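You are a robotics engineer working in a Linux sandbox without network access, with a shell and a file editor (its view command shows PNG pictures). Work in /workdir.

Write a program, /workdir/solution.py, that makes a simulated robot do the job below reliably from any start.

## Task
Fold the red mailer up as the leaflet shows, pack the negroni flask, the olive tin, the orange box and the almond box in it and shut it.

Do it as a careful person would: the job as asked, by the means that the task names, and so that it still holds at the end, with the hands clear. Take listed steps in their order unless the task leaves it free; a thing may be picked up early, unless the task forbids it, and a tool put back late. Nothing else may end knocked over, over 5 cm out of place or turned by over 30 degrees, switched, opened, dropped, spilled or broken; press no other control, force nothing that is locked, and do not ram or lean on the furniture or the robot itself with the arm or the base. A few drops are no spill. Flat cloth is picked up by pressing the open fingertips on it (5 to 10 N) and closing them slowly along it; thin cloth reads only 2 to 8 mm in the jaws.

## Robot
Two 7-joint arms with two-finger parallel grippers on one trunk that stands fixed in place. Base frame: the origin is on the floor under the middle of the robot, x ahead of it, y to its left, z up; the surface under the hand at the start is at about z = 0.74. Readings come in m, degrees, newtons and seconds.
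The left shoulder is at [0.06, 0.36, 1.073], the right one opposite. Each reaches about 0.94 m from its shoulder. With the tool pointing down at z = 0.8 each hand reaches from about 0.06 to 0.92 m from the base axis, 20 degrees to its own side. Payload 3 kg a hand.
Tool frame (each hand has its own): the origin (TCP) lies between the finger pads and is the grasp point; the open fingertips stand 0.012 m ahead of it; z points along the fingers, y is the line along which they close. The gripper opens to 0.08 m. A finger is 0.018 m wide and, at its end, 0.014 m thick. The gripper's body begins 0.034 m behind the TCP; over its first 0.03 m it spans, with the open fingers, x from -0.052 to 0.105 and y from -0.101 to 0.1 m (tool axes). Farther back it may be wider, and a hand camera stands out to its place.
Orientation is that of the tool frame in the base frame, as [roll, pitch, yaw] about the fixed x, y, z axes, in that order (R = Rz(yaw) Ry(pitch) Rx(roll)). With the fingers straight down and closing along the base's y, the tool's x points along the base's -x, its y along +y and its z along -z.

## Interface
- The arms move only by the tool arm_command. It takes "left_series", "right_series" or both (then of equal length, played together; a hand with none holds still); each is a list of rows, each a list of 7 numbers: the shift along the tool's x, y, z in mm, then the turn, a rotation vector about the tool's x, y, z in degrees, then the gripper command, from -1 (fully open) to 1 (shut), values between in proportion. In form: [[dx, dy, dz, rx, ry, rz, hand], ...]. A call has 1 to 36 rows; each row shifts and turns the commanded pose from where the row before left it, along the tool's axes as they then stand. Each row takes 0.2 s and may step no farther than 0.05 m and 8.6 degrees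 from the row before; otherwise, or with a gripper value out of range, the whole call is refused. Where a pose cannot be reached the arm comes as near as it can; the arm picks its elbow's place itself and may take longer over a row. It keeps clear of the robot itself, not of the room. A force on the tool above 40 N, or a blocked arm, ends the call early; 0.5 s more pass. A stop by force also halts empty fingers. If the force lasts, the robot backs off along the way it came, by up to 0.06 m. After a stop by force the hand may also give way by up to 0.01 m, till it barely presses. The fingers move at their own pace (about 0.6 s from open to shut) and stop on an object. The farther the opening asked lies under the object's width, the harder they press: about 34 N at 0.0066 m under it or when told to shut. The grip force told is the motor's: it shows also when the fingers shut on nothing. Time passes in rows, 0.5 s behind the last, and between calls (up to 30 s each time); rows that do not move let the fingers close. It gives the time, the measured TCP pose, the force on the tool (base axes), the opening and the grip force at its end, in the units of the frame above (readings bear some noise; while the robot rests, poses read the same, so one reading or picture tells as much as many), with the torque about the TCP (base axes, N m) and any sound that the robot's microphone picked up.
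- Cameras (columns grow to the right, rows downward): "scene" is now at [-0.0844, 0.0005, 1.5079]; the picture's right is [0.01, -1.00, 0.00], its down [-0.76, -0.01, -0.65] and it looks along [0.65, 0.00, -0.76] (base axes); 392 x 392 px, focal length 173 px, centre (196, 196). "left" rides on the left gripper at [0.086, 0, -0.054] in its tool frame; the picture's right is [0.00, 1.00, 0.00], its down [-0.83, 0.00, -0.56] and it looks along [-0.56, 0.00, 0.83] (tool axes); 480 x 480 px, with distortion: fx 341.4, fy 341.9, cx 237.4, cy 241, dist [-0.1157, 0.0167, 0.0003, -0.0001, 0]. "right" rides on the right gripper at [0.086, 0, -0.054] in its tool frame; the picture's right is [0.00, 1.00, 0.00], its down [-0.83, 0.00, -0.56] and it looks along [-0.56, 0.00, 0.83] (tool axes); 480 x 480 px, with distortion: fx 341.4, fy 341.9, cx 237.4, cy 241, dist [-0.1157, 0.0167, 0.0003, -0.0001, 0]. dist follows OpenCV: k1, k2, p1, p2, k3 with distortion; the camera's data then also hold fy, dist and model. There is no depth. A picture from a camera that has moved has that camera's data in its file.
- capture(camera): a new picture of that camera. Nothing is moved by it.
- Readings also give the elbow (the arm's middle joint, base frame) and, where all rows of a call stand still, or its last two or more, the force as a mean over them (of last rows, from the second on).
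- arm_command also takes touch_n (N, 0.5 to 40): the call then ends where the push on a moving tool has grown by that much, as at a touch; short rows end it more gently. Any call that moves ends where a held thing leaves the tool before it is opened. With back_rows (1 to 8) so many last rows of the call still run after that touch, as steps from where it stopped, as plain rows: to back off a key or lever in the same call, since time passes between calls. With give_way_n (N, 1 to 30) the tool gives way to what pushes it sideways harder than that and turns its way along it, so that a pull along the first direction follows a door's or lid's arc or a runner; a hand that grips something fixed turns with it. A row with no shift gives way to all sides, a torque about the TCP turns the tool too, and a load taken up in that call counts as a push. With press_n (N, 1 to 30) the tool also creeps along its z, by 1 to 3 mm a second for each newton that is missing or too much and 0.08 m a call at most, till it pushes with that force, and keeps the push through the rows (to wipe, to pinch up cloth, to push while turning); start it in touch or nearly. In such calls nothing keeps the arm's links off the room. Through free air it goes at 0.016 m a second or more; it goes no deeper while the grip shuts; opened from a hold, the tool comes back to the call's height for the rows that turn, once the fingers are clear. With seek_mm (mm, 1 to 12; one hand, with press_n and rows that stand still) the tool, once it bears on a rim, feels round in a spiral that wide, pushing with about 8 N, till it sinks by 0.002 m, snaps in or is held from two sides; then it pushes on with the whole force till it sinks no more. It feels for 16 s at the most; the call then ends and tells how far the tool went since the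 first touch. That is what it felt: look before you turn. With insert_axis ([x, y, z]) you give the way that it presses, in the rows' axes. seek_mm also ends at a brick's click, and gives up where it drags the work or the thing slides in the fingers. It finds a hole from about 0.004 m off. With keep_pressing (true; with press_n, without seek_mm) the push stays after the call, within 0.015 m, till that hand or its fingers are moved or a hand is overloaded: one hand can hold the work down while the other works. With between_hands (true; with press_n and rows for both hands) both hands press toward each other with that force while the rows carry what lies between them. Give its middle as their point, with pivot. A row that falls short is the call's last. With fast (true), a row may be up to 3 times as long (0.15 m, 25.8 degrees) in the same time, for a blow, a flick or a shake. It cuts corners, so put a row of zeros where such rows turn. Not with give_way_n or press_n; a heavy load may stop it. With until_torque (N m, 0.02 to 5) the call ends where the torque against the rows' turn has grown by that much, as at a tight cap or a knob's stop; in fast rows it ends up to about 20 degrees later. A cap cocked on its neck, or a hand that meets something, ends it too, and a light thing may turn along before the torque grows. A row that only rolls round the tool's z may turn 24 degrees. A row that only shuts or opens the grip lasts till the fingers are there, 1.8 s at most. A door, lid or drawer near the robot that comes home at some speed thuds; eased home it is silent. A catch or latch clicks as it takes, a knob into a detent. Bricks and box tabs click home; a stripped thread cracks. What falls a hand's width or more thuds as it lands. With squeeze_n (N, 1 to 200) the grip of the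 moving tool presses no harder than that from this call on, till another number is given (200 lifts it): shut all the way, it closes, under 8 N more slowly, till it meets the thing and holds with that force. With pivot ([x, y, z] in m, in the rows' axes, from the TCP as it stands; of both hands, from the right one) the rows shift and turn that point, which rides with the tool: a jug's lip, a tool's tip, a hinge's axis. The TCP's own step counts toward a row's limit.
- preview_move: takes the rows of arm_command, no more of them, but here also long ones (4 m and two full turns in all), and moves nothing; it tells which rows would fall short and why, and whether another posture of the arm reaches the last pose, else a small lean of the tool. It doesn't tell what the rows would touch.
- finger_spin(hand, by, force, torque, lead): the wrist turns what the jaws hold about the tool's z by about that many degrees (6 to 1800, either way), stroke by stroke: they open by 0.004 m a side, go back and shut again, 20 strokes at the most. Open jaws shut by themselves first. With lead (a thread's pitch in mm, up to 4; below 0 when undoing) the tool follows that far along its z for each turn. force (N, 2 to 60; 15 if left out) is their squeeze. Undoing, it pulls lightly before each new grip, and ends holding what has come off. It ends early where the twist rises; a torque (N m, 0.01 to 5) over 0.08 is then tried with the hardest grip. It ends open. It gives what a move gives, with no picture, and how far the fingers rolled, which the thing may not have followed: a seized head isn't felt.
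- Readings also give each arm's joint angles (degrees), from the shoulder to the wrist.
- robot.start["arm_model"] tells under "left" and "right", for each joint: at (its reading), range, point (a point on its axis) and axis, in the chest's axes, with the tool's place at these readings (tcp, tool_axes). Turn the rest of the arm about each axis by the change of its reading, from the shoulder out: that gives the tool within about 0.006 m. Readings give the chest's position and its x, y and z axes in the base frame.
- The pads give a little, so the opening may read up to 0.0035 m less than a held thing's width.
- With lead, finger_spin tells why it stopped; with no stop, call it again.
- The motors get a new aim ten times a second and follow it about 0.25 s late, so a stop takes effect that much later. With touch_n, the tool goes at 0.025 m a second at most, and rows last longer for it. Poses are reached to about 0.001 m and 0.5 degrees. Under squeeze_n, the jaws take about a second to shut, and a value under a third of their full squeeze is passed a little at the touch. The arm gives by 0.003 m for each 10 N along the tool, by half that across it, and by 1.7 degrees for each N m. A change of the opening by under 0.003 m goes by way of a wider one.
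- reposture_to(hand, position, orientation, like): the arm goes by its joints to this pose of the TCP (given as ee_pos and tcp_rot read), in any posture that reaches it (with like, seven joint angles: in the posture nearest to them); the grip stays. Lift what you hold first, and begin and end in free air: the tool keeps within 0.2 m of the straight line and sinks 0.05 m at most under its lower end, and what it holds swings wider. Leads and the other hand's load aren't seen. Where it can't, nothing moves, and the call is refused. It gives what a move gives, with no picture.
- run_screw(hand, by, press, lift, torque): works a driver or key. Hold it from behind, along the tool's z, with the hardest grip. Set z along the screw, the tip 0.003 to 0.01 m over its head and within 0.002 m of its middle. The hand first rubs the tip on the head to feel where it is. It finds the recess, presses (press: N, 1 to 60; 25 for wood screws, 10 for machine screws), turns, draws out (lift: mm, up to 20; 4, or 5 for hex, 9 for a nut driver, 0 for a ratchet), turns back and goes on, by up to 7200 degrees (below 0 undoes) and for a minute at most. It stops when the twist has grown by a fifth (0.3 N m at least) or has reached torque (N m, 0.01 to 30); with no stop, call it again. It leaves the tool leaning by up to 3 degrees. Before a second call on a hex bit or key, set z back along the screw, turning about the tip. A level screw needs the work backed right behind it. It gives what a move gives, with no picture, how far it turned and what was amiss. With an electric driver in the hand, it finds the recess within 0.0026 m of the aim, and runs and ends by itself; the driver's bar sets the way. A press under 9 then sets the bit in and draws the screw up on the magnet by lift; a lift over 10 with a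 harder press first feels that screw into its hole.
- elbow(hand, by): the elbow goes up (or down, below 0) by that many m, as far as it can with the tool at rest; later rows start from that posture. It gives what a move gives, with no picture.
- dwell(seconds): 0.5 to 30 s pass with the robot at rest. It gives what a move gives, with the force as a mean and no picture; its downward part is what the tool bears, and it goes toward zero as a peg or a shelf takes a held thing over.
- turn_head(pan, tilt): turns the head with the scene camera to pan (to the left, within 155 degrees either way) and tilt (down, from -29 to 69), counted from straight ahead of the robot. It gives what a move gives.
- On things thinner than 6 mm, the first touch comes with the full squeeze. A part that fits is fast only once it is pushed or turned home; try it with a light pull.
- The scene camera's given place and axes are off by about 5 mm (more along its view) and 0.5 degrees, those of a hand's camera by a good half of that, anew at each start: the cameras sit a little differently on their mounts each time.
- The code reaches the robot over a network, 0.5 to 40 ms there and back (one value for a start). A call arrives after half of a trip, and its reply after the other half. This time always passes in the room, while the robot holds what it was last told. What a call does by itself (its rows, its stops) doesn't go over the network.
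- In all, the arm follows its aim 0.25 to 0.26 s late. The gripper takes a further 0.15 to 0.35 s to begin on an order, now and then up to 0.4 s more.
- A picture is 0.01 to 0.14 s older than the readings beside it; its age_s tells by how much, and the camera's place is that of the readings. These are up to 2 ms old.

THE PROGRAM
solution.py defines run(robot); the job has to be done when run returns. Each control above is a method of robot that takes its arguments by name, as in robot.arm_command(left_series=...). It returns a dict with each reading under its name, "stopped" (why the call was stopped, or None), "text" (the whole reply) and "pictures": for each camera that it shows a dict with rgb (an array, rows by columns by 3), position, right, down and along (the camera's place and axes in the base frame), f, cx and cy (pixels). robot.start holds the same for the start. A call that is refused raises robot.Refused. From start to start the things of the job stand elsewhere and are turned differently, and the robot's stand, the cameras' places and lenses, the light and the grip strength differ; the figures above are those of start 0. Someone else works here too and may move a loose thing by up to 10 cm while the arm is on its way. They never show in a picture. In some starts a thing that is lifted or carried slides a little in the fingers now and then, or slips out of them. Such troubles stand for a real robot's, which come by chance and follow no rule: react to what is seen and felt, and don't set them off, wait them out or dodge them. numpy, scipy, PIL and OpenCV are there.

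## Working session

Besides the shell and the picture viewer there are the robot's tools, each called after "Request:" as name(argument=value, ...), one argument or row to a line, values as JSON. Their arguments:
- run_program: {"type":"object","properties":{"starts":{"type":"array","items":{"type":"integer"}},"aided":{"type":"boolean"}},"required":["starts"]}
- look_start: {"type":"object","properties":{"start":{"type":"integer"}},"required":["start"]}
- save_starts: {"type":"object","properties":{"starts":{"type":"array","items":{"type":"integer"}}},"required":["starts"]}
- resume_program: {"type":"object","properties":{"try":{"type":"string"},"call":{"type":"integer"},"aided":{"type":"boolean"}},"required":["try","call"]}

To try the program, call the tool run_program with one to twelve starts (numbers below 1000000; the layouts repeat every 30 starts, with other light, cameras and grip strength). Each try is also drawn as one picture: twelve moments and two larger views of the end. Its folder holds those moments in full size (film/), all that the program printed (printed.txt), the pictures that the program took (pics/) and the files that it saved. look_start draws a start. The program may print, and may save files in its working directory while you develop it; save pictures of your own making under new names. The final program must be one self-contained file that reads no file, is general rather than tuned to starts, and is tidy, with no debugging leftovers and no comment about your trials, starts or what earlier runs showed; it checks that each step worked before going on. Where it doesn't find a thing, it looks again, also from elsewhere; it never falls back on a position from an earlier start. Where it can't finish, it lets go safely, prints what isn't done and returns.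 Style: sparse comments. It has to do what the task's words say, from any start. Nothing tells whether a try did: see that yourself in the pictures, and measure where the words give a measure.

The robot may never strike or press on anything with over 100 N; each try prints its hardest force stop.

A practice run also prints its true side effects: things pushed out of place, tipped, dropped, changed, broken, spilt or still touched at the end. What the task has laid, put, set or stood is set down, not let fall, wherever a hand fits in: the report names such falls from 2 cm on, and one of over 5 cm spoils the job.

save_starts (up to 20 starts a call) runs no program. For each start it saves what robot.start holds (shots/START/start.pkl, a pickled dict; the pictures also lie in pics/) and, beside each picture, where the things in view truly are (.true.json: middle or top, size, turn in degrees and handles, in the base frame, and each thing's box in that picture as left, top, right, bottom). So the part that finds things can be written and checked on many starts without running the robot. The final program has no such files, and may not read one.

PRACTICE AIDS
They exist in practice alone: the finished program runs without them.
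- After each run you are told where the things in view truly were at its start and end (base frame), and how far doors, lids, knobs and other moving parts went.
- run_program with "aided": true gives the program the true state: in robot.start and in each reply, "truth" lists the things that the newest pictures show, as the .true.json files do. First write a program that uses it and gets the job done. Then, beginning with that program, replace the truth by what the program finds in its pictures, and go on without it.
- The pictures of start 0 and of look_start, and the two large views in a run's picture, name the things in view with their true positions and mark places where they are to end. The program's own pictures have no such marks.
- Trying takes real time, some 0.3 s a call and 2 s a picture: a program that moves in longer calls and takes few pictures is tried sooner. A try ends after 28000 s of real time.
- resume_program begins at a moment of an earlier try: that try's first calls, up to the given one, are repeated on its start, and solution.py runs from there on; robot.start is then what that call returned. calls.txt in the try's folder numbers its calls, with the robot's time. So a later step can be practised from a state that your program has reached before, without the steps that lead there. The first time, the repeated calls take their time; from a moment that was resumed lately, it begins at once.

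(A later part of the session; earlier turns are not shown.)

```bash
cd /workdir; cat dev/lib1.py
```

```text
import numpy as np, cv2, pickle, time
from scipy.spatial.transform import Rotation as Rot
DOWN=np.diag([-1.,1,-1])
def Rx(a): return Rot.from_euler('x',a,degrees=True).as_matrix()
def Ry(a): return Rot.from_euler('y',a,degrees=True).as_matrix()
def Rz(a): return Rot.from_euler('z',a,degrees=True).as_matrix()
def sind(a): return np.sin(np.radians(a))
def cosd(a): return np.cos(np.radians(a))
LOG=[]
RESUME=None
class Abort(Exception): pass
def run(robot):
    try: main(robot)
    except Abort:
        log('aborted'); robot.capture(camera='scene')

def log(*a):
    LOG.append(' '.join(str(x) for x in a)); open('log.txt','w').write('\n'.join(LOG)+'\n')
def tool(az,lean=0,toward=0):
    """box frame; az: where the camera stalk points; body leans by lean toward azimuth toward"""
    return Rz(toward)@Ry(lean)@Rz(-toward)@Rz(az+180)@DOWN
def split(h,R):
    u=-R[:,2]; ax=np.array([-u[1],u[0],0]); sn=np.linalg.norm(ax)
    v=ax/sn*np.arctan2(sn,u[2]) if sn>1e-9 else ax
    x=Rot.from_rotvec(-v).apply(R[:,0]); mid=100 if h=='left' else 260
    az=(np.degrees(np.arctan2(x[1],x[0]))-mid+180)%360+mid-180
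    return np.array([*np.degrees(v[:2]),az])
def join(a): return Rot.from_rotvec([a[0],a[1],0],degrees=True).as_matrix()@Rz(a[2]+180)@DOWN
class Bot:
    def __init__(s,robot):
        s.robot=robot; s.r=robot.start
        s.cmd={h:s.meas(h) for h in ('left','right')}
        s.g={h:1-s.r[h+'_grip_width']/0.04 for h in s.cmd}
        s.g={h:float(np.clip(v,-1,1)) for h,v in s.g.items()}
        s.O=np.zeros(3); s.B=np.eye(3); s.n=0
        s.hist={}; s.soft=False; s.q=False
        if RESUME:
            s.n=RESUME['n']; s.O=np.array(RESUME['O']); s.B=np.array(RESUME['B']); s.g=RESUME['g']
            s.cmd={h:(np.array(p),np.array(R)) for h,(p,R) in RESUME['cmd'].items()}
    def dump(s):
        s.hist[s.n]=dict(n=s.n,O=s.O.tolist(),B=s.B.tolist(),g=dict(s.g),cmd={h:(p.tolist(),R.tolist()) for h,(p,R) in s.cmd.items()})
        pickle.dump(s.hist,open('state.pkl','wb'))
    def wait(s,t):
        s.r=s.robot.dwell(seconds=t); s.n+=1; s.dump()
    def meas(s,h):
        return np.array(s.r[h+'_ee_pos'])*1000, Rot.from_euler('xyz',s.r[h+'_tcp_rot'],degrees=True).as_matrix()
    def frame(s,x,y,yaw): s.O=np.array([x,y,740.]); s.B=Rz(yaw); s.dump()
    def tip(s,h,cmd=False):
        p,R=s.cmd[h] if cmd else s.meas(h)
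        return s.B.T@(p+R[:,2]*12-s.O), s.B.T@R
    def force(s,h): return s.B.T@np.array(s.r[h+'_contact_force'])
    def plan(s,h,way,step,ang):
        p,R=s.tip(h,True); g=s.g[h]; out=[]
        for w in way:
            p1=p if w[0] is None else np.array(w[0],float); R1=w[1] if len(w)>1 and w[1] is not None else R
            g=w[2] if len(w)>2 else g
            a0,a1=split(h,s.B@R),split(h,s.B@R1)
            n=int(max(1,np.ceil(np.linalg.norm(p1-p)/step-1e-6),np.ceil(np.linalg.norm(a1-a0)/ang-1e-6)))
            while True:
                seg=[]; last=s.O+s.B@p-(s.B@R)[:,2]*12; Rl=s.B@R; ok=True
                for i in range(1,n+1):
                    Ri=join(a0+(a1-a0)*i/n); q=s.O+s.B@(p+(p1-p)*i/n)-Ri[:,2]*12
                    ok&=np.linalg.norm(q-last)<49.5 and np.degrees(Rot.from_matrix(Rl.T@Ri).magnitude())<8.5
                    seg.append((q,Ri,g)); last,Rl=q,Ri
                if ok: break
                n+=1
            out+=seg
            p,R=p1,R1
        return out
    def move(s,left=None,right=None,step=40,ang=8,**k):
        P={h:s.plan(h,w,step,ang) for h,w in (('left',left),('right',right)) if w}
        n=max(len(v) for v in P.values())
        for v in P.values(): v+=[v[-1]]*(n-len(v))
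        for a in range(0,n,36):
            args={}
            for h,v in P.items():
                p,R=s.cmd[h]; rows=[]
                for p1,R1,g in v[a:a+36]:
                    rows.append([float(x) for x in (*(R.T@(p1-p)),*np.degrees(Rot.from_matrix(R.T@R1).as_rotvec()),g)]); p,R=p1,R1
                args[h+'_series']=rows; s.cmd[h]=(p,R); s.g[h]=g
            s.r=s.robot.arm_command(**args,**k); s.n+=1; s.dump()
            if s.r['stopped']:
                for h in (P if 'as much as was asked' in s.r['stopped'] else s.cmd): s.cmd[h]=s.meas(h)
                if 'as much as was asked' not in s.r['stopped']: log('STOP',s.r['stopped'])
                if 'as much as was asked' not in s.r['stopped'] and not s.soft: s.st('stop'); raise Abort()
                return False
        for h in P:
            e=np.linalg.norm(s.meas(h)[0]-s.cmd[h][0])
            if e>15: log('FAR',h,e,s.r['text']); raise Abort()
        return True
    def jump(s,h,p,R,like=None):
        W=s.B@R; q=s.O+s.B@np.array(p,float)-W[:,2]*12; t=s.r['clock']
        az=split(h,W)[2]; j1=-np.degrees(np.arctan2(q[1]-(360 if h=='left' else -360),q[0]-60))
        if like is None: like=[j1,30,0,125,0,40,(az-180 if h=='left' else az-180)*-1+j1]
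        if h=='left' and like[6]>119: like[6]-=360
        like[6]=float(np.clip((az-180+j1+45+180)%360-180-45,-209,119))
        s.r=s.robot.reposture_to(hand=h,position=[float(v) for v in q/1000],orientation=[float(v) for v in Rot.from_matrix(W).as_euler('xyz',degrees=True)],like=[float(v) for v in like])
        s.n+=1; s.cmd[h]=(q,W); s.dump(); s.st(f"jump {s.r['clock']-t:.1f}s {s.r['stopped']}",[h])
    def go(s,h,*way,**k): return s.move(**{h:way},**k)
    def rel(s,h,d,**k): return s.go(h,(s.tip(h,True)[0]+d,),**k)
    def cap(s,c):
        q=s.robot.capture(camera=c); s.n+=1; s.dump(); s.r={**s.r,**q}; return q['pictures'][c]
    def T(s): return {t['name'].replace('red mailer ',''):t for t in s.r.get('truth',[])}
    def sync(s):
        m=s.T()['red mailer']; s.frame(m['centre'][0]*1000,m['centre'][1]*1000,m['yaw'])
    def st(s,tag='',hs=('left','right'),mom=False):
        T=s.T(); m=T.get('red mailer')
        ab=lambda n:''.join(w[0] for w in n.split())
        a=' '.join(f"{ab(n)}={t['now']:.0f}" for n,t in sorted(T.items()) if 'now' in t and abs(t['now'])>0.6)
        b=''
        if m: b=f"box{np.round(s.B.T@(np.array(m['centre'])*1000-s.O)).astype(int)} y{m['yaw']:.0f} t{m['tilt']}"
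        snd=[l for l in s.r['text'].split('\n') if 'sound' in l or 'click' in l or 'heard' in l or 'short' in l]
        log(s.n,tag,' '.join(f"{h[0]}{np.round(s.tip(h)[0],1)}F{np.round(s.force(h),1)}"+(f"M{np.round(s.B.T@np.array(s.r[h+'_moment']),2)}" if mom else '')+(f"q{np.round(s.r[h+'_joint angles']).astype(int)}" if s.q else '') for h in hs),b,a,*snd)
    def settle(s,h,z,tol=0.35):
        for i in range(8):
            e=s.tip(h)[0][2]-z
            if abs(e)<tol: break
            s.rel(h,[0,0,-float(np.clip(e*0.7,-1.5,1.5))],step=0.5)
        return i
np.set_printoptions(suppress=True)
PIV={'back wall':(0,88.4),'lid':(0,175),'tuck flap':(0,258.5),'front wall':(0,-88)}
for _n,_s in (('left',-1),('right',1)):
    for _k,_v in {'outer wall':(128.3,0),'wall top':(160.8,0),'inner wall':(192.6,0),'back ear':(121,87.3),'front ear':(121,-87.3),'lid wing':(108,177.5)}.items(): PIV[_n+' '+_k]=(_s*_v[0],_v[1])
def fit_flat(b):
    T=b.T(); A=[(0,0)]+[PIV[n] for n in T if n in PIV]; W=[T['red mailer']['centre'][:2]]+[T[n]['centre'][:2] for n in T if n in PIV]
    A=np.array(A,float); W=np.array(W)*1000; a=A-A.mean(0); w=W-W.mean(0)
    yaw=np.degrees(np.arctan2((a[:,0]*w[:,1]-a[:,1]*w[:,0]).sum(),(a*w).sum())); o=W.mean(0)-Rz(yaw)[:2,:2]@A.mean(0)
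    b.frame(*o,yaw); log('frame',np.round(o,1),round(yaw,2),np.abs(A@Rz(yaw)[:2,:2].T+o-W).max().round(1))
def meanF(b,h):
    b.go(h,(None,),(None,),(None,),(None,),(None,)); return b.force(h)
def two(cA,cB,lean,inward,stalk_in=False):
    """pose whose fingertips' inner lower edges lie at cA and cB"""
    cA=np.array(cA,float); cB=np.array(cB,float); u=(cA-cB)/np.linalg.norm(cA-cB)
    i=np.array(inward,float); i=i-u*(i@u); i/=np.linalg.norm(i)
    up=np.cross(u,i); up*=np.sign(up[2])
    f=i*cosd(lean)+up*sind(lean); z=i*sind(lean)-up*cosd(lean)
    x=f if stalk_in else -f
    return (cA+cB)/2-9*f, np.stack([x,np.cross(z,x),z],1)
def wallpose(th,r,X=0,off=0,az=180,Y0=-59,z0=1.5):
    """hand along the front wall at angle th, tips r from the crease, off toward the outer face"""
    u=np.array([0,-cosd(th),sind(th)]); n=np.array([0,-sind(th),-cosd(th)])
    return np.array([X,Y0,z0])+r*u+off*n, tool(az,90-th,-90)
def wrap(a): return (a+180)%360-180
def drag(b,x,y,yaw,dz=2.0,step=8,n=4):
    """truth-aided two-handed drag of the flat blank"""
    for it in range(n):
        b.cap('scene'); m=b.T()['red mailer']; c=np.array([*m['centre'][:2],0])*1000; a0=m['yaw']
        da=wrap(yaw-a0); c0=c+Rz(a0)@[0,55,0]; c1=np.array([x,y,0])+Rz(yaw)@[0,55,0]
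        log('drag',np.round(c),a0,'left',np.round(c1-c0),da)
        if abs(da)<1.6 and np.linalg.norm(c1-c0)<5: break
        da=np.clip(da,-70,70); b.frame(0,0,0)
        def way(h,t,z):
            s=1 if h=='left' else -1; az=90*s+da*(t-0.5)
            return (c0+(c1-c0)*t+80*np.array([cosd(az),sind(az),0])+[0,0,z],tool(az,12,az+35*s),1)
        z0=3.2+9*sind(10)+14*sind(7)
        both=lambda ts,z,**k: b.move(**{h:[way(h,t,z) for t in ts] for h in ('left','right')},**k)
        if b.tip('left')[0][2]>100: both([0],100)
        both([0],z0+5); both([0],z0+1,step=3); both([0],z0-dz,step=1.5); b.st('press')
        N=int(max(abs(da)*80/57,np.linalg.norm(c1-c0))/step)+1
        both(np.linspace(0,1,N+1)[1:],z0-dz); b.st('end'); both([1],25)
    b.cap('scene'); b.sync()
def G(w): return 1-w/40
def fork(phi,g,Y,z,X=-35,az=180):
    """upper finger's inner tip corner at (Y,z)"""
    n=np.array([0,-sind(phi),-cosd(phi)]); return np.array([X,Y,z])+g/2*n,tool(az,90-phi,-90),G(g)
def preview(b,h,*way,step=45,ang=8):
    p,R=b.cmd[h]; rows=[]
    for p1,R1,g in b.plan(h,way,step,ang):
        rows.append([float(x) for x in (*(R.T@(p1-p)),*np.degrees(Rot.from_matrix(R.T@R1).as_rotvec()),g)]); p,R=p1,R1
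    q=b.robot.preview_move(**{h+'_series':rows[:36]}); b.n+=1; b.dump(); return len(rows),q['text']
def pushf(th,r,ln,X=0,g=-1):
    """inner fingertip corner on the outer face of the front wall"""
    c=np.array([X,-59-r*cosd(th)-1.5*sind(th),1.5+r*sind(th)-1.5*cosd(th)])
    return c-9*np.array([0,cosd(ln),sind(ln)]),tool(-90,ln,-90),g
def pushw(s,th,r,ln,X,g):
    """fingertip corner on the outer face of the front (s=-1) or back (s=1) wall"""
    c=np.array([X,s*(59+r*cosd(th)+1.5*sind(th)),1.5+r*sind(th)-1.5*cosd(th)])
    return c-9*np.array([0,-s*cosd(ln),sind(ln)]),tool(90*s,ln,90*s),g
def hold(b,h,x,y,R,g,ln,F=20):
    z=3.2+9*sind(ln)
    b.go(h,((x,y,z+25),R,g),((x,y,z+5),)); b.go(h,((x,y,z+0.5),),step=2.5); b.go(h,((x,y,z-F/3.3),),step=1.6); b.st('hold')
def unhold(b,h):
    p=b.tip(h)[0]; b.go(h,(p+[0,0,4],),step=4); b.go(h,(p+[0,0,25],))
def arc(a,c,st=7): return np.linspace(a,c,int(abs(c-a)/st)+2)[1:]
def dirv(a): return np.array([cosd(a),sind(a),0.])
UP=np.array([0,0,1.])
def flap(c,az,th,r,ln,g=1):
    """closed fingertips' corner on the outer face of a flap whose crease passes through c"""
    u=dirv(az); p=np.array([c[0],c[1],1.5])+u*(r*cosd(th)+1.5*sind(th))+UP*(r*sind(th)-1.5*cosd(th))
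    return p+9*(u*cosd(ln)-UP*sind(ln)),tool(az,ln,az),g
def carry(b,h,x,y,yaw,step=25,ang=5):
    p,R=b.tip(h,True); a0=np.degrees(np.arctan2(b.B[1,0],b.B[0,0])); da=wrap(yaw-a0); d=b.B.T@(np.array([x,y,740.])-b.O)
    n=int(max(abs(da)/ang,np.linalg.norm(d)/step))+2; T=(1-np.cos(np.linspace(0,np.pi,int(n*1.4)+1)[1:]))/2
    b.go(h,*[(d*t+Rz(da*t)@p,Rz(da*t)@R) for t in T]); b.frame(x,y,yaw)
def pinch(b,h,X,az,z=27,ln=0,tw=0):
    R=tool(az,ln,tw); u=-R[:,2]; p=np.array([X,-62,z])
    b.go(h,(p+u*55,R,G(40)),(p,)); b.go(h,(p+[0,3,0],R,G(12))); b.go(h,(None,None,1)); b.go(h,(None,),(None,))
def unpinch(b,h,up=60):
    b.go(h,(None,None,G(55))); p,R=b.tip(h,True); p=p+[0,-8,0]; b.go(h,(p,),(p-R[:,2]*up,))
def wing(b,s,top):
    h,o=('left','right') if s>0 else ('right','left'); az=90-90*s; c=(87*s,189)
    P=lambda t,r=40: flap(c,az,t,r,np.interp(t,[110,165],[18,8]))
    p,R,g=P(-20,58)
    b.move(**{h:[(p+[0,0,70],R,1)],o:[((-5*s,99,60),tool(az+180,22,az+180),-1)]}); b.st('over')
    hold(b,o,-5*s,99,tool(az+180,22,az+180),-1,22)
    b.go(h,(p+[0,0,25],),P(-20,58),P(-20,47),step=15); b.st('under')
    b.go(h,*[P(t,np.interp(t,[-20,15,45],[47,43,40])) for t in arc(-20,90)]); b.st(90)
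    b.go(h,*[P(t) for t in arc(90,150)]); b.st(150)
    b.go(h,*[P(t) for t in arc(150,top,4)],(None,),(None,),(None,)); b.st(top)
    b.go(h,*[P(t) for t in arc(top,80,10)],P(75,50)); b.st('back')
    unhold(b,o)
    b.move(**{k:[(b.tip(k)[0]*[1,1,0]+[0,0,70],)] for k in (h,o)})
def ramp(c,az,th,R,d,ln):
    """the flap's free edge lies d up the side of the closed fingers"""
    u=dirv(az); p=np.array([c[0],c[1],0])+R*(u*cosd(th)+UP*sind(th))-d*(u*sind(ln)+UP*cosd(ln))
    return p+9*(u*cosd(ln)-UP*sind(ln)),tool(az,ln,az),1

def turn(p,R,c,Q,d=(0,0,0)): return np.array(c)+Q@(p-c)+d,Q@R

def backwall(b,top=150,X=-40):
    c=(X,59); p0,R0=b.tip('left',True); E=lambda t,d: ramp(c,90,t,224,d,55); C=np.array([0,-59,0])
    p,R,g=E(18,16); H=lambda ln,z,y=0: turn(p0,R0,C,Rx(ln),(0,y,z))
    b.move(left=[H(0,30),H(43,115,-8)],right=[(p+[0,45,40],R,1),(p+[0,45,0],)]); b.wait(0.7); b.cap('scene'); b.st('lifted'); log(b.T()['tuck flap'])
    b.go('right',(p,))
    b.go('left',H(36,75,-10),H(15,40,-8),H(0,1,-1),step=20,ang=4); b.st('down')
def backwall2(b,top=150,X=-40):
    c=(X,59); E=lambda t,d: ramp(c,90,t,224,d,55)
    unpinch(b,'left'); b.go('left',((-151,-22,90),tool(180,32,180),G(30))); b.st('over')
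    hold(b,'left',-151,-22,tool(180,32,180),G(30),32,22)
    b.go('right',*[E(t,np.interp(t,[18,35],[16,12])) for t in arc(18,35,4)]); b.st(35)
    P=lambda t: flap((X,54),90,t,np.interp(t,[35,70,100,125],[215,185,100,52]),np.interp(t,[80,140],[55,18]))
    for a,e in ((35,70),(70,100),(100,125),(125,top)):
        b.go('right',*[P(t) for t in arc(a,e,5)]); b.st(e)
    b.go('right',*[(None,)]*10); b.st('held')
    b.go('right',*[P(t) for t in arc(top,70,7)]); b.st('back')

def mir(m,az): return az if m>0 else 180-az
def earpose(m,s,psi,r,az,ln,z):
    R=tool(mir(m,az),ln,mir(m,az)); n=np.array([m*sind(psi),s*cosd(psi),0]); e=np.array([m*cosd(psi),-s*sind(psi),0])
    return np.array([95*m,62 if s>0 else -59,z])+r*e+n*(1.5+9*abs(n@R[:,0])+16*abs(n@R[:,1])),R,1
def ears(b,m,top=128):
    h='right' if m>0 else 'left'; I=np.interp
    B=lambda t: earpose(m,1,t,I(t,[0,50],[46,38]),I(t,[45,105],[0,-65]),I(t,[45,95],[39,18]),I(t,[45,95],[32,27]))
    F=lambda t: earpose(m,-1,t,38,-65,18,27)
    p,R,g=B(-30); out=np.array([m*70,0,0])
    b.go(h,(p+out+[0,0,80],R,1),(p+out*.5,),(p,)); b.st('behind')
    for a,c in ((-30,45),(45,95),(95,top)):
        b.go(h,*[B(t) for t in arc(a,c,8)]); b.st(c)
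    b.cap('scene')
    b.go(h,*[B(t) for t in arc(top,85,10)],((m*150,-5,27),),((m*185,-20,27),F(0)[1]),((m*185,-100,27),),F(-30)); b.st('front')
    for a,c in ((-30,60),(60,top)):
        b.go(h,*[F(t) for t in arc(a,c,8)]); b.st(c)
    b.go(h,*[F(t) for t in arc(top,50,10)],((m*170,-30,40),)); b.st('ears')
def sidep(m,X,Y,z,ln,w): return (m*X,Y,z),tool(mir(m,180),ln,mir(m,0)),G(w)
def ears2(b,m,Xe=80,ln=58,z=27):
    h='right' if m>0 else 'left'; S=lambda X,Y,w: sidep(m,X,Y,z,ln,w)
    b.go(h,sidep(m,230,0,90,ln,80))
    for s,y0 in ((1,50),(-1,-46)):
        b.go(h,S(175,y0,80),S(137,y0,80),step=30); b.st('astride')
        b.go(h,S(135,20*s,80),S(131,10*s,60),S(122,0,40),(None,),(None,),step=10); b.st('45')
        b.go(h,S(Xe,0,40),(None,),(None,),step=10); b.st('in'); b.cap('left' if m>0 else 'right')
        b.go(h,S(165,0,40)); b.st('out')
def lifted(b,h,p0,R0,m,z,rx,ry):
    return turn(p0,R0,np.array([p0[0],-59,0]),Ry(-m*ry)@Rx(rx),(0,0,z))
def ears3(b,m,Xe=82,ln=58,z=27):
    h='right' if m>0 else 'left'; S=lambda X,Y,w: sidep(m,X,Y,z,ln,w); N=[(None,),(None,)]
    b.go(h,sidep(m,230,0,90,ln,80))
    for s,y0,y1 in ((-1,-42,-4),(1,50,8)):
        b.go(h,S(175,y0,80),S(140,y0,80),step=30)
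        b.go(h,S(138,y1+s*24,70),S(132,y1+s*10,44),S(122,y1,30),S(108,y1,30),*N,step=8); b.st('pulled')
        b.go(h,S(165,y1,30)); b.st('out')
    b.go(h,S(165,4,70),*N,S(132,4,70)); b.go(h,S(120,3,56),S(108,2,40),step=6); b.st('90')
    b.go(h,S(Xe,2,40),*N,step=7); b.st('in')
    b.go(h,S(165,0,40)); b.st('out')
def sideflap(b,m):
    h,o=('right','left') if m>0 else ('left','right'); I=np.interp
    p0,R0=b.tip(o,True); p0[2]+=4
    b.move(**{h:[sidep(m,250,0,30,52,0),sidep(m,245,0,14,52,0)],o:[(p0,),lifted(b,o,p0,R0,m,20,8,5)]},step=20,ang=4)
    b.go(h,sidep(m,205,0,14,52,0),step=20); b.st('under')
    b.go(o,(p0,R0),(p0-[0,0,4],),step=8,ang=3); b.st('lowered')
def peg(m,th,ph,r,ln,az,Y=-10,w=0):
    """inner finger's tip edge on the outer face of the inner wall"""
    C=np.array([98.3,1.5])+59.2*np.array([cosd(th),sind(th)])+3.25*np.array([-sind(th),cosd(th)]); a=th+ph
    c=C+r*np.array([cosd(a),sind(a)])+4.7*np.array([sind(a),-cosd(a)])
    top=9*abs(cosd(az))+(w/2+14)*abs(sind(az)); low=9*abs(cosd(az))+w/2*abs(sind(az))
    c=c+(top if a<180-ln else low if w>5 else -top)*np.array([cosd(ln),-sind(ln)])
    return (m*c[0],Y,c[1]),tool(mir(m,az),ln,mir(m,0)),G(w)
def ears3(b,m,Xe=70,ln=61,z=27):
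    h='right' if m>0 else 'left'; S=lambda X,Y,w: sidep(m,X,Y,z,ln,w); N=[(None,),(None,)]
    b.go(h,sidep(m,230,0,90,ln,80))
    for s,y0,y1,x1 in ((-1,-42,-4,108),(1,50,12,114)):
        b.go(h,S(175,y0,80),S(140,y0,80),step=30)
        b.go(h,S(138,y1+s*24,70),S(132,y1+s*10,44),S(122,y1,26),S(x1,y1,26),*N,step=8); b.st('pulled')
        b.go(h,S(165,y1,30))
    b.go(h,S(165,4,70),*N,S(134,4,70)); b.go(h,S(122,3,56),S(108,2,40),S(90,2,40),step=6)
    b.go(h,S(Xe,2,54),*N,*N,step=5); b.st('in')
    b.go(h,S(165,0,40)); b.st('out')
def wallto(b,o,p0,R0,th,dz=0): return turn(p0,R0,np.array([0,-59,1.5]),Rx(90-th),(0,0,dz))
def sideflap(b,m):
    h,o=('right','left') if m>0 else ('left','right'); I=np.interp
    p0,R0=b.tip(o,True); p0[2]+=4
    b.move(**{h:[sidep(m,250,0,30,52,0),sidep(m,245,0,14,52,0)],o:[(p0,),lifted(b,o,p0,R0,m,20,8,5)]},step=20,ang=4)
    b.go(h,sidep(m,205,0,14,52,0),step=20); b.st('under')
    b.go(o,wallto(b,o,p0,R0,84),wallto(b,o,p0,R0,84,-4),step=8,ang=3); b.st('lowered')
    P=lambda t: peg(m,t,0,40,I(t,[60,90],[52,40]),I(t,[35,75],[180,270]))
    for a,c in ((8,35),(35,60),(60,75),(75,90)):
        if a==60: b.go(o,wallto(b,o,p0,R0,90,-4),ang=2)
        b.go(h,*[P(t) for t in arc(a,c,6)]); b.st(c)
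def nip(m,X,z,ln,w,Y=-5):
    """inner finger's inner tip edge at X,z"""
    return (m*(X+w/2*cosd(ln)),Y,z-w/2*sind(ln)),tool(270,ln,mir(m,0)),G(w)
def fit_flat2(b):
    T=b.T(); a=np.array(T['left inner wall']['centre'])*1000; c=np.array(T['red mailer']['centre'])*1000; d=c-a
    b.frame(c[0],c[1],np.degrees(np.arctan2(d[1],d[0]))); log(b.O,d)
def rollover(b,m):
    h='right' if m>0 else 'left'; N=[(None,),(None,)]
    Q=lambda f: peg(m,90,f,45,np.interp(f,[0,60],[40,25]),270)
    b.go(h,*[Q(t) for t in arc(0,30,6)])
    b.go(h,nip(m,92,88,28,0),nip(m,86,88,25,54),*N,step=5); b.st('open')
    b.go(h,nip(m,68,78,20,54),nip(m,54,64,18,54),step=6); b.cap(h); b.st('90')
    b.go(h,nip(m,53,50,10,50),step=5); b.st('110')
    b.go(h,nip(m,58,37,5,44),step=4); b.cap(h); b.st('130')
    b.go(h,nip(m,68,26,0,33),step=3); b.st('150')
    b.go(h,nip(m,77,21,0,24),step=3); b.cap(h); b.st('165')
    b.go(h,nip(m,85,21,0,16),step=2); b.st('175')
    b.go(h,(nip(m,90,21,0,10)[0],None,1),*N,step=1.5); b.cap(h); b.st('shut'); log(b.r[h+'_grip_width'],b.r['text'])
    b.go(h,(None,None,G(40)),*N); b.st('opened'); b.rel(h,[0,0,60]); b.cap(h); b.st('up')
def resync(b,h): b.cmd[h]=b.meas(h); b.dump()
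def nudge(b,m):
    h='right' if m>0 else 'left'; S=lambda X,Y,z: sidep(m,X,Y,z,58,0)
    b.go(h,S(200,60,100),S(175,135,125),S(122,135,125)); b.go(h,S(122,100,130),S(122,62,130),S(122,80,130),S(122,100,130),step=9); b.go(h,S(190,100,130),S(230,0,90))
def heard(b): return [l for l in b.r['text'].split('\n') if l.startswith('heard')]
def rollover(b,m):
    h,o=('right','left') if m>0 else ('left','right'); N=[(None,),(None,)]
    Q=lambda f: peg(m,90,f,45,np.interp(f,[0,60],[40,25]),270)
    b.go(h,*[Q(t) for t in arc(0,30,6)])
    b.go(h,nip(m,92,88,28,0),nip(m,86,88,25,54),*N,step=5)
    b.go(h,nip(m,68,78,20,54),nip(m,54,64,18,54),nip(m,53,52,10,50),step=6); b.cap(h); b.st('110')
    b.rel(o,[0,0,4],step=4); b.go(o,(None,None,G(40)),*N); p,R=b.tip(o,True)
    S=lambda X,Y,z: sidep(-m,X,Y,z,58,0)
    b.go(o,(p-R[:,2]*60,),((-220*m,-50,130),tool(270,30,mir(m,180)),1),S(190,60,125),S(175,135,125),S(122,135,125)); b.go(o,S(122,100,128),S(122,73,128),step=9); b.cap('scene'); b.st('held')
    b.go(h,nip(m,58,39,5,44),nip(m,68,29,0,33),nip(m,77,25,0,24),step=4); b.st('165')
    for k in range(3):
        b.go(h,((95*m,-5,25),None,1),*N,*N,*N,step=2,squeeze_n=8); b.st('shut'); log(b.r[h+'_grip_width'],b.r[h+'_grasp_force'])
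        b.go(h,((95*m,-5,7),),*N,step=2); b.st('press')
        if heard(b): break
        b.go(h,(None,None,G(12)),*N); b.go(h,((95*m,-5,6),),*N); b.st('press2')
        if heard(b): break
        b.go(h,((95*m,-5,25),),step=4)
    b.go(h,((95*m,-5,25),),step=4,squeeze_n=200); b.go(h,(None,None,G(40)),*N); b.go(h,((95*m,-5,85),)); b.cap(h); b.st('up')
    b.go(o,S(122,110,128),S(200,110,128),step=15)
def seat(b,m):
    h,o=('right','left') if m>0 else ('left','right'); N=[(None,),(None,)]
    def s(t): b.st(t,[h]); log(b.r[h+'_grip_width'],b.r[h+'_grasp_force'])
    for k in range(3):
        b.go(h,((95*m,-5,22),None,1),*N,*N,*N,step=2,squeeze_n=200); s('shut')
        b.go(h,*N,*N,squeeze_n=5); s('eased')
        b.go(h,((95*m,-5,6),),*N,step=2); s('press')
        if heard(b): break
        b.go(h,(None,None,G(12)),*N); b.go(h,((95*m,-5,5),),*N); s('press2')
        if heard(b): break
        b.go(h,((95*m,-5,22),),step=4)
    b.go(h,((95*m,-5,22),),step=4); b.go(h,(None,None,G(40)),*N,squeeze_n=200); b.go(h,((95*m,-5,85),)); b.cap(h); b.st('up')
    b.go(o,sidep(-m,122,110,128,58,0),sidep(-m,200,110,128,58,0),step=15)
```

```bash
cd /workdir; ls runs | tail -30; ls runs/055_start11 runs/055_start11/pics runs/055_start11/film; cat dev/e.py; ls start0 start0/pics
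```

```text
026_start11
027_start11
028_start11
029_start11
030_start11
031_start11
032_start11
033_start11
034_start11
035_start11
036_start11
037_start11
038_start11
039_start11
040_start11
041_start11
042_start11
043_start11
044_start11
045_start11
046_start11
047_start11
048_start11
049_start11
050_start11
051_start11
052_start11
053_start11
054_start11
055_start11
runs/055_start11:
calls.txt
film
film.png
log.txt
pics
printed.txt
solution.py
state.pkl

runs/055_start11/film:
00_221s.png
01_235s.png
02_248s.png
03_248s.png
04_262s.png
05_276s.png
06_291s.png
07_309s.png
08_326s.png
09_326s.png
10_335s.png
11_335s.png

runs/055_start11/pics:
256_left.json
256_left.png
258_scene.json
258_scene.png
def main(robot):
    b=Bot(robot); seat(b,-1); b.cap('scene'); b.st('end')
start0:
pics

start0/pics:
000_left.json
000_left.png
000_right.json
000_right.png
000_scene.json
000_scene.png
```

View /workdir/runs/055_start11/film.png

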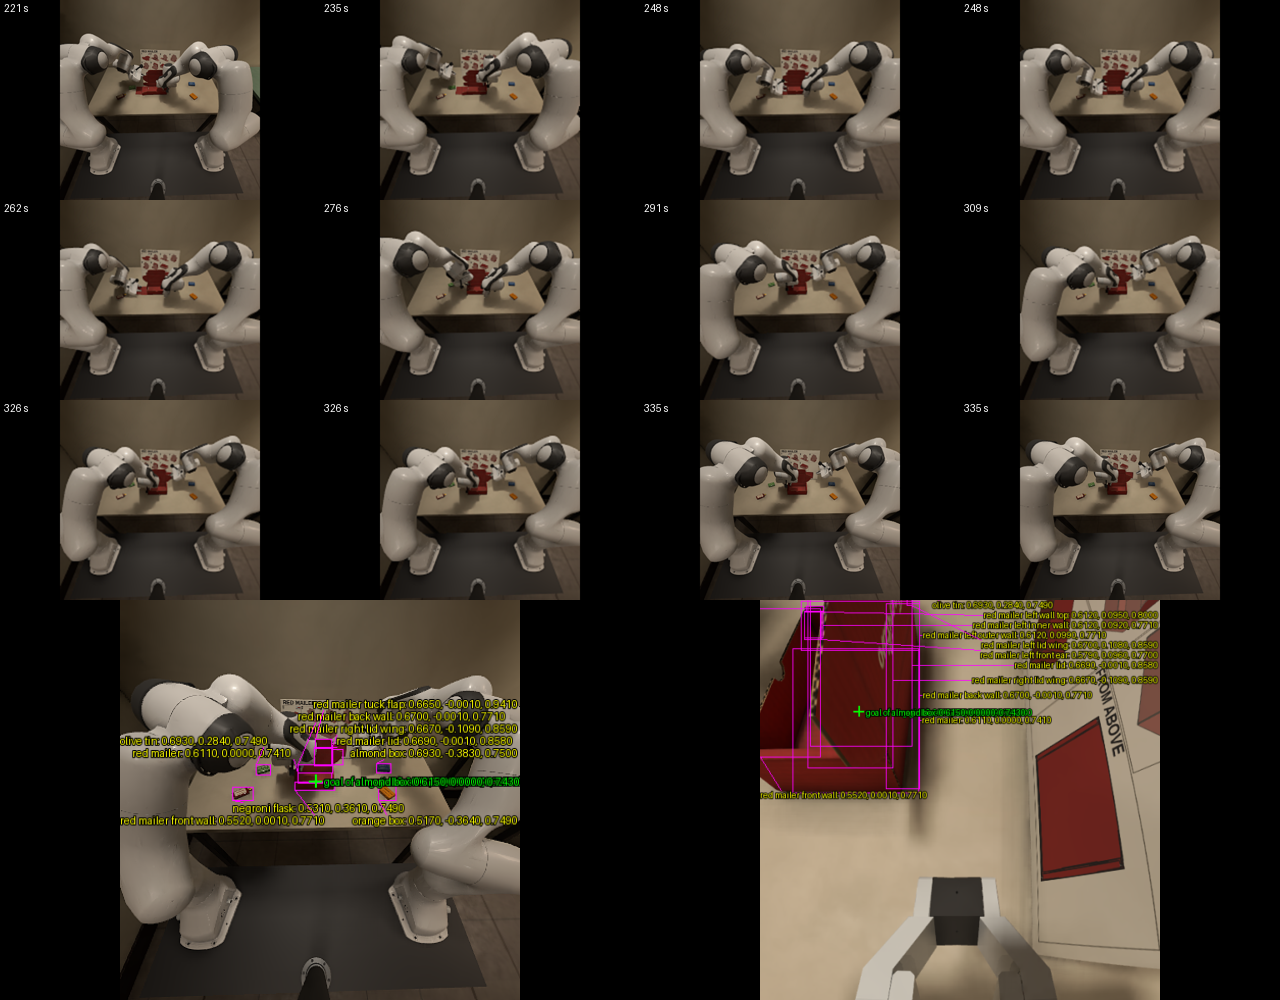

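View /workdir/start0/pics/000_scene.png

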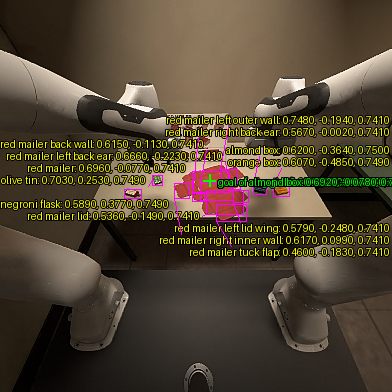

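```bash
cd /workdir; ls runs | head -25; ls runs/001*/pics runs/002*/pics; python3 - <<'E'
import json
t=json.load(open('shots/11/pics/000_scene.true.json'))
for x in t['things']: print(x)
print({k:v for k,v in t.items() if k!='things'})
E
```

```text
002_start1
004_start11
005_start11
006_start11
007_start11
008_start11
009_start11
010_start11
011_start11
012_start22
013_start22
014_start22
015_start22
016_start22
017_start22
018_start11
019_start11
020_start11
021_start11
022_start11
023_start11
024_start11
025_start11
026_start11
027_start11
runs/002_start1/pics:
000_left.json
000_left.png
000_right.json
000_right.png
000_scene.json
000_scene.png
{'name': 'red mailer', 'centre': [0.482, -0.016, 0.741], 'size': [0.196, 0.118, 0.003], 'yaw': -97.0, 'tilt': 0, 'foot_top_z': [0.74, 0.743], 'box': [173, 186, 214, 208]}
{'name': 'negroni flask', 'centre': [0.531, 0.361, 0.749], 'size': [0.095, 0.044, 0.019], 'yaw': -60.0, 'tilt': 0, 'foot_top_z': [0.74, 0.759], 'box': [110, 183, 130, 196]}
{'name': 'red mailer inside', 'top': [0.486, -0.017, 0.743], 'size': [0.152, 0.091], 'yaw': -97.0}
{'name': 'olive tin', 'centre': [0.663, 0.245, 0.749], 'size': [0.07, 0.046, 0.019], 'yaw': -61.0, 'tilt': 0, 'foot_top_z': [0.74, 0.759], 'box': [139, 164, 154, 175]}
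{'name': 'orange box', 'centre': [0.517, -0.364, 0.749], 'size': [0.07, 0.046, 0.018], 'yaw': -146.0, 'tilt': 0, 'foot_top_z': [0.74, 0.758], 'box': [253, 182, 270, 196]}
{'name': 'almond box', 'centre': [0.693, -0.383, 0.75], 'size': [0.068, 0.044, 0.02], 'yaw': -96.0, 'tilt': 0, 'foot_top_z': [0.74, 0.76], 'box': [251, 160, 265, 169]}
{'name': 'red mailer right back ear', 'centre': [0.554, -0.147, 0.741], 'handles': [[0.548, -0.167, 0.741]], 'moves': 'turns', 'axis': [-0.99, 0.12, 0.0], 'pivot': [0.559, -0.121, 0.741], 'now': 0.0, 'shut_open': [90.0, 0.0], 'box': [214, 180, 224, 189]}
{'name': 'red mailer right lid wing', 'centre': [0.645, -0.145, 0.741], 'handles': [[0.654, -0.167, 0.741]], 'moves': 'turns', 'axis': [-0.99, 0.12, 0.0], 'pivot': [0.644, -0.124, 0.741], 'now': 0.0, 'shut_open': [90.0, 0.0], 'box': [213, 166, 222, 180]}
{'name': 'red mailer left inner wall', 'centre': [0.505, 0.175, 0.741], 'handles': [[0.508, 0.196, 0.741]], 'moves': 'turns', 'axis': [0.99, -0.12, 0.0], 'pivot': [0.502, 0.146, 0.741], 'now': 0.0, 'shut_open': [90.0, 0.0], 'box': [148, 184, 164, 203]}
{'name': 'red mailer left wall top', 'centre': [0.501, 0.143, 0.741], 'moves': 'turns', 'axis': [0.99, -0.12, 0.0], 'pivot': [0.501, 0.14, 0.741], 'now': 0.0, 'shut_open': [90.0, 0.0]}
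{'name': 'red mailer right inner wall', 'centre': [0.459, -0.208, 0.741], 'handles': [[0.457, -0.229, 0.741]], 'moves': 'turns', 'axis': [-0.99, 0.12, 0.0], 'pivot': [0.463, -0.179, 0.741], 'now': 0.0, 'shut_open': [90.0, 0.0], 'box': [227, 190, 239, 209]}
{'name': 'red mailer right wall top', 'centre': [0.463, -0.176, 0.741], 'moves': 'turns', 'axis': [-0.99, 0.12, 0.0], 'pivot': [0.463, -0.173, 0.741], 'now': 0.0, 'shut_open': [90.0, 0.0]}
{'name': 'red mailer left back ear', 'centre': [0.583, 0.093, 0.741], 'handles': [[0.582, 0.115, 0.741]], 'moves': 'turns', 'axis': [0.99, -0.12, 0.0], 'pivot': [0.582, 0.067, 0.741], 'now': 0.0, 'shut_open': [90.0, 0.0], 'box': [167, 177, 179, 185]}
{'name': 'red mailer right outer wall', 'centre': [0.467, -0.144, 0.741], 'moves': 'turns', 'axis': [-0.99, 0.12, 0.0], 'pivot': [0.47, -0.114, 0.741], 'now': -0.0, 'shut_open': [90.0, 0.0], 'box': [213, 188, 226, 209]}
{'name': 'red mailer left outer wall', 'centre': [0.497, 0.111, 0.741], 'moves': 'turns', 'axis': [0.99, -0.12, 0.0], 'pivot': [0.494, 0.081, 0.741], 'now': -0.0, 'shut_open': [90.0, 0.0], 'box': [161, 184, 176, 205]}
{'name': 'red mailer left lid wing', 'centre': [0.67, 0.07, 0.741], 'handles': [[0.685, 0.089, 0.741]], 'moves': 'turns', 'axis': [0.99, -0.12, 0.0], 'pivot': [0.665, 0.049, 0.741], 'now': 0.0, 'shut_open': [90.0, 0.0], 'box': [173, 164, 183, 177]}
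{'time_s': 0.0}ls: cannot access 'runs/001*/pics': No such file or directory
```

```bash
cd /workdir; for d in runs/00[4-9]* runs/01*; do echo $d $(ls $d/pics 2>/dev/null | grep png | tr '\n' ' '); done; ls runs/002_start1 pics; cat runs/004_start11/solution.py | tail -30
```

```text
runs/004_start11 000_left.png 000_right.png 000_scene.png 003_left.png 006_left.png 008_left.png 010_left.png 013_left.png 015_left.png
runs/005_start11 000_left.png 000_right.png 000_scene.png 003_left.png 006_left.png 009_left.png 011_left.png 015_left.png 017_left.png
runs/006_start11 000_left.png 000_right.png 000_scene.png 002_scene.png 009_right.png 015_right.png 022_right.png 029_right.png 032_scene.png
runs/007_start11 000_left.png 000_right.png 000_scene.png 002_scene.png 014_right.png 021_right.png 028_right.png 035_right.png 037_scene.png 040_scene.png
runs/008_start11 000_left.png 000_right.png 000_scene.png 002_scene.png 021_right.png 028_right.png 035_right.png 038_scene.png
runs/009_start11 000_left.png 000_right.png 000_scene.png 004_scene.png 032_right.png 039_right.png 046_right.png 048_scene.png
runs/010_start11 000_left.png 000_right.png 000_scene.png 004_scene.png
runs/011_start11 000_left.png 000_right.png 000_scene.png 006_scene.png 025_right.png 032_right.png 039_scene.png
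runs/012_start22 000_left.png 000_right.png 000_scene.png 002_left.png 023_left.png 045_left.png 063_left.png 085_left.png
runs/013_start22 000_left.png 000_right.png 000_scene.png 002_left.png 026_left.png 075_left.png
runs/014_start22 000_left.png 000_right.png 000_scene.png 002_left.png 062_left.png
runs/015_start22 000_left.png 000_right.png 000_scene.png 002_left.png 065_left.png
runs/016_start22 000_left.png 000_right.png 000_scene.png 002_left.png 021_left.png 027_scene.png
runs/017_start22 000_left.png 000_right.png 000_scene.png 002_left.png 026_left.png 033_left.png 038_left.png
runs/018_start11 000_left.png 000_right.png 000_scene.png 002_left.png 009_scene.png 011_scene.png
runs/019_start11 000_left.png 000_right.png 000_scene.png 002_left.png
pics:

runs/002_start1:
pics
    for i in range(n):
        Ri=R@Rot.from_rotvec(rv*i/n).as_matrix()
        out.append(list(Ri.T@(p1-p)/n*1000)+list(np.degrees(rv/n))+[g])
    return out
DOWN=np.diag([-1.,1,-1])
def run(robot):
    r=robot.start
    print([k for k in dir(robot) if not k.startswith('_')])
    def go(h,p1,R1,g=-1):
        nonlocal r
        p,R=pose(r,h)
        r=robot.arm_command(**{h+'_series':rows_to(p,R,np.array(p1),R1,g)})
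        print(r['text']); print(list(r['pictures']), list(r))
    T={t['name']:t for t in r['truth']}
    c=np.array(T['red mailer']['centre'])
    go('right',[0.45,-0.45,1.05],DOWN)
    Ry=lambda a:Rot.from_euler('y',a,degrees=True).as_matrix()
    go('left',[0.72,-0.03,1.02],Ry(-35)@DOWN)
    robot.capture(camera='left')
    go('left',[0.74,0.05,0.97],Ry(-40)@DOWN)
    robot.capture(camera='left')
    go('left',[0.74,-0.1,0.97],Ry(-40)@DOWN)
    robot.capture(camera='left')
    go('left',[0.58,-0.05,1.1],Ry(20)@DOWN)
    q=robot.capture(camera='left')
    for t in q['truth']: print(t)
    go('left',[0.5,0.08,0.9],Ry(10)@DOWN)
    robot.capture(camera='left')
    go('left',[0.5,-0.15,0.9],Ry(10)@DOWN)
    robot.capture(camera='left')
```

```bash
cd /workdir; cat dev/mont.py; python3 dev/mont.py runs/005_start11 'pics/0[01]*left' 3 1
```

```text
import sys,cv2,glob,numpy as np
# usage: mont.py rundir pattern cols scale [rot]
d=sys.argv[1]; pat=sys.argv[2]; cols=int(sys.argv[3]); sc=float(sys.argv[4]); rot=len(sys.argv)>5
fs=[]
for p in pat.split(','): fs+=sorted(glob.glob(f'{d}/{p}.png'))
fs=[f for f in fs if '/000_' not in f]
ims=[]
for f in fs:
    i=cv2.imread(f)
    if rot and 'scene' not in f: i=cv2.rotate(i,cv2.ROTATE_180)
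    i=cv2.resize(i,(int(480*sc),int(480*sc*i.shape[0]/i.shape[1])),interpolation=cv2.INTER_CUBIC if sc>1 else cv2.INTER_AREA)
    i=(255*(i/255.)**0.7).astype(np.uint8)
    cv2.putText(i,f.split('/')[-1][:-4],(4,14),0,0.5,(0,255,255),1); ims.append(i)
H=max(i.shape[0] for i in ims); ims=[np.pad(i,((0,H-i.shape[0]),(0,0),(0,0))) for i in ims]
while len(ims)%cols: ims.append(np.zeros_like(ims[0]))
cv2.imwrite('/workdir/dev/v.png',np.vstack([np.hstack(ims[i:i+cols]) for i in range(0,len(ims),cols)]))
```

View /workdir/dev/v.png

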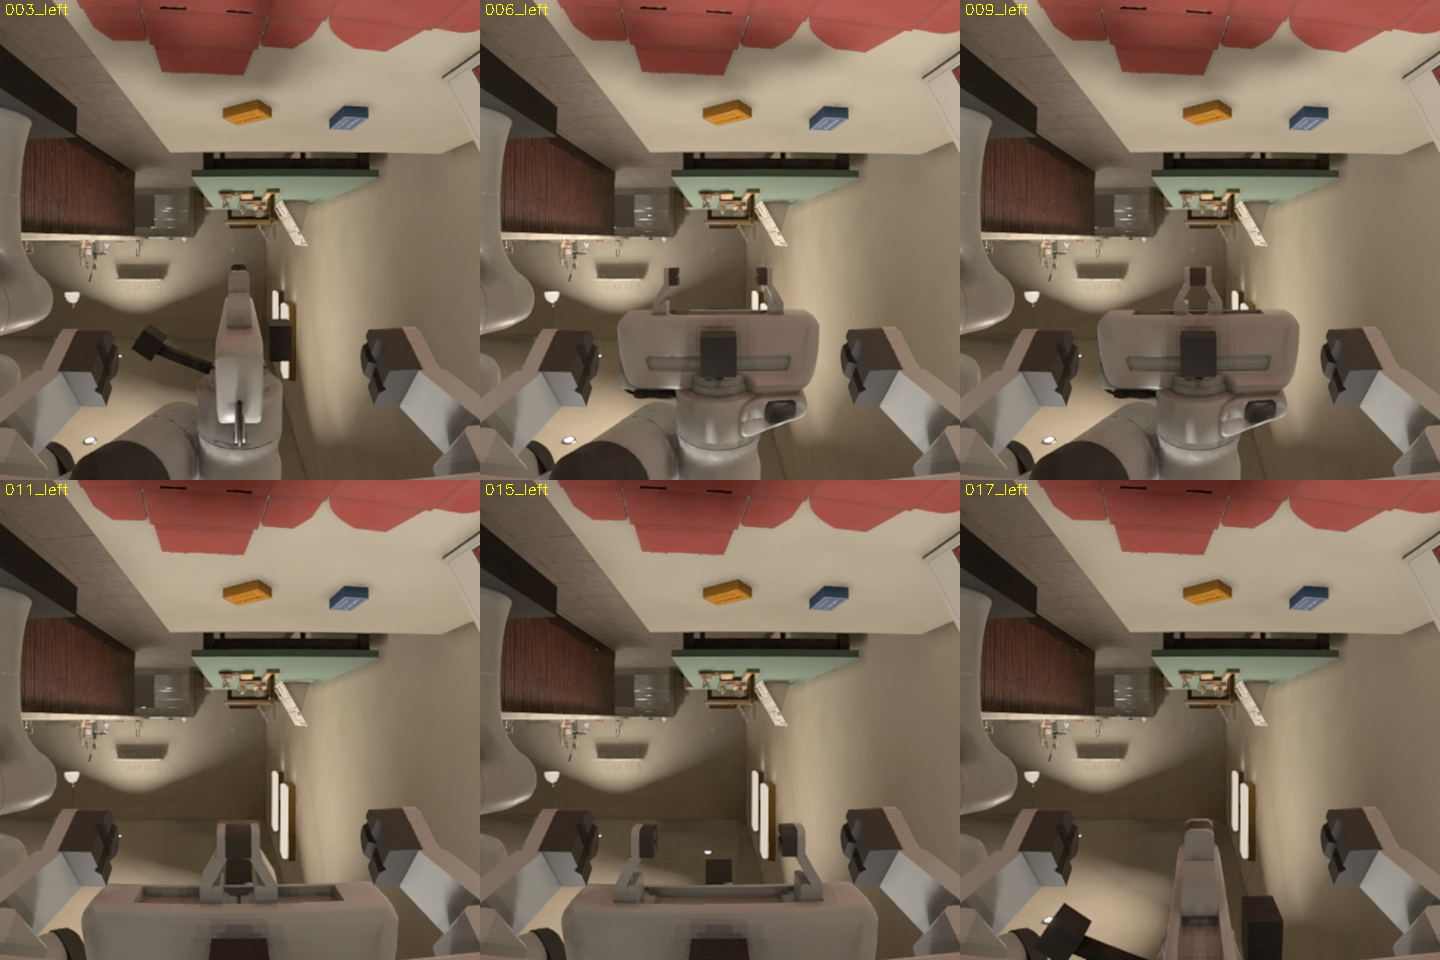

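```bash
cd /workdir; python3 dev/mont.py runs/004_start11 'pics/003_left,pics/006_left,pics/008_left' 3 1.3 r
```

```text
(no output)
```

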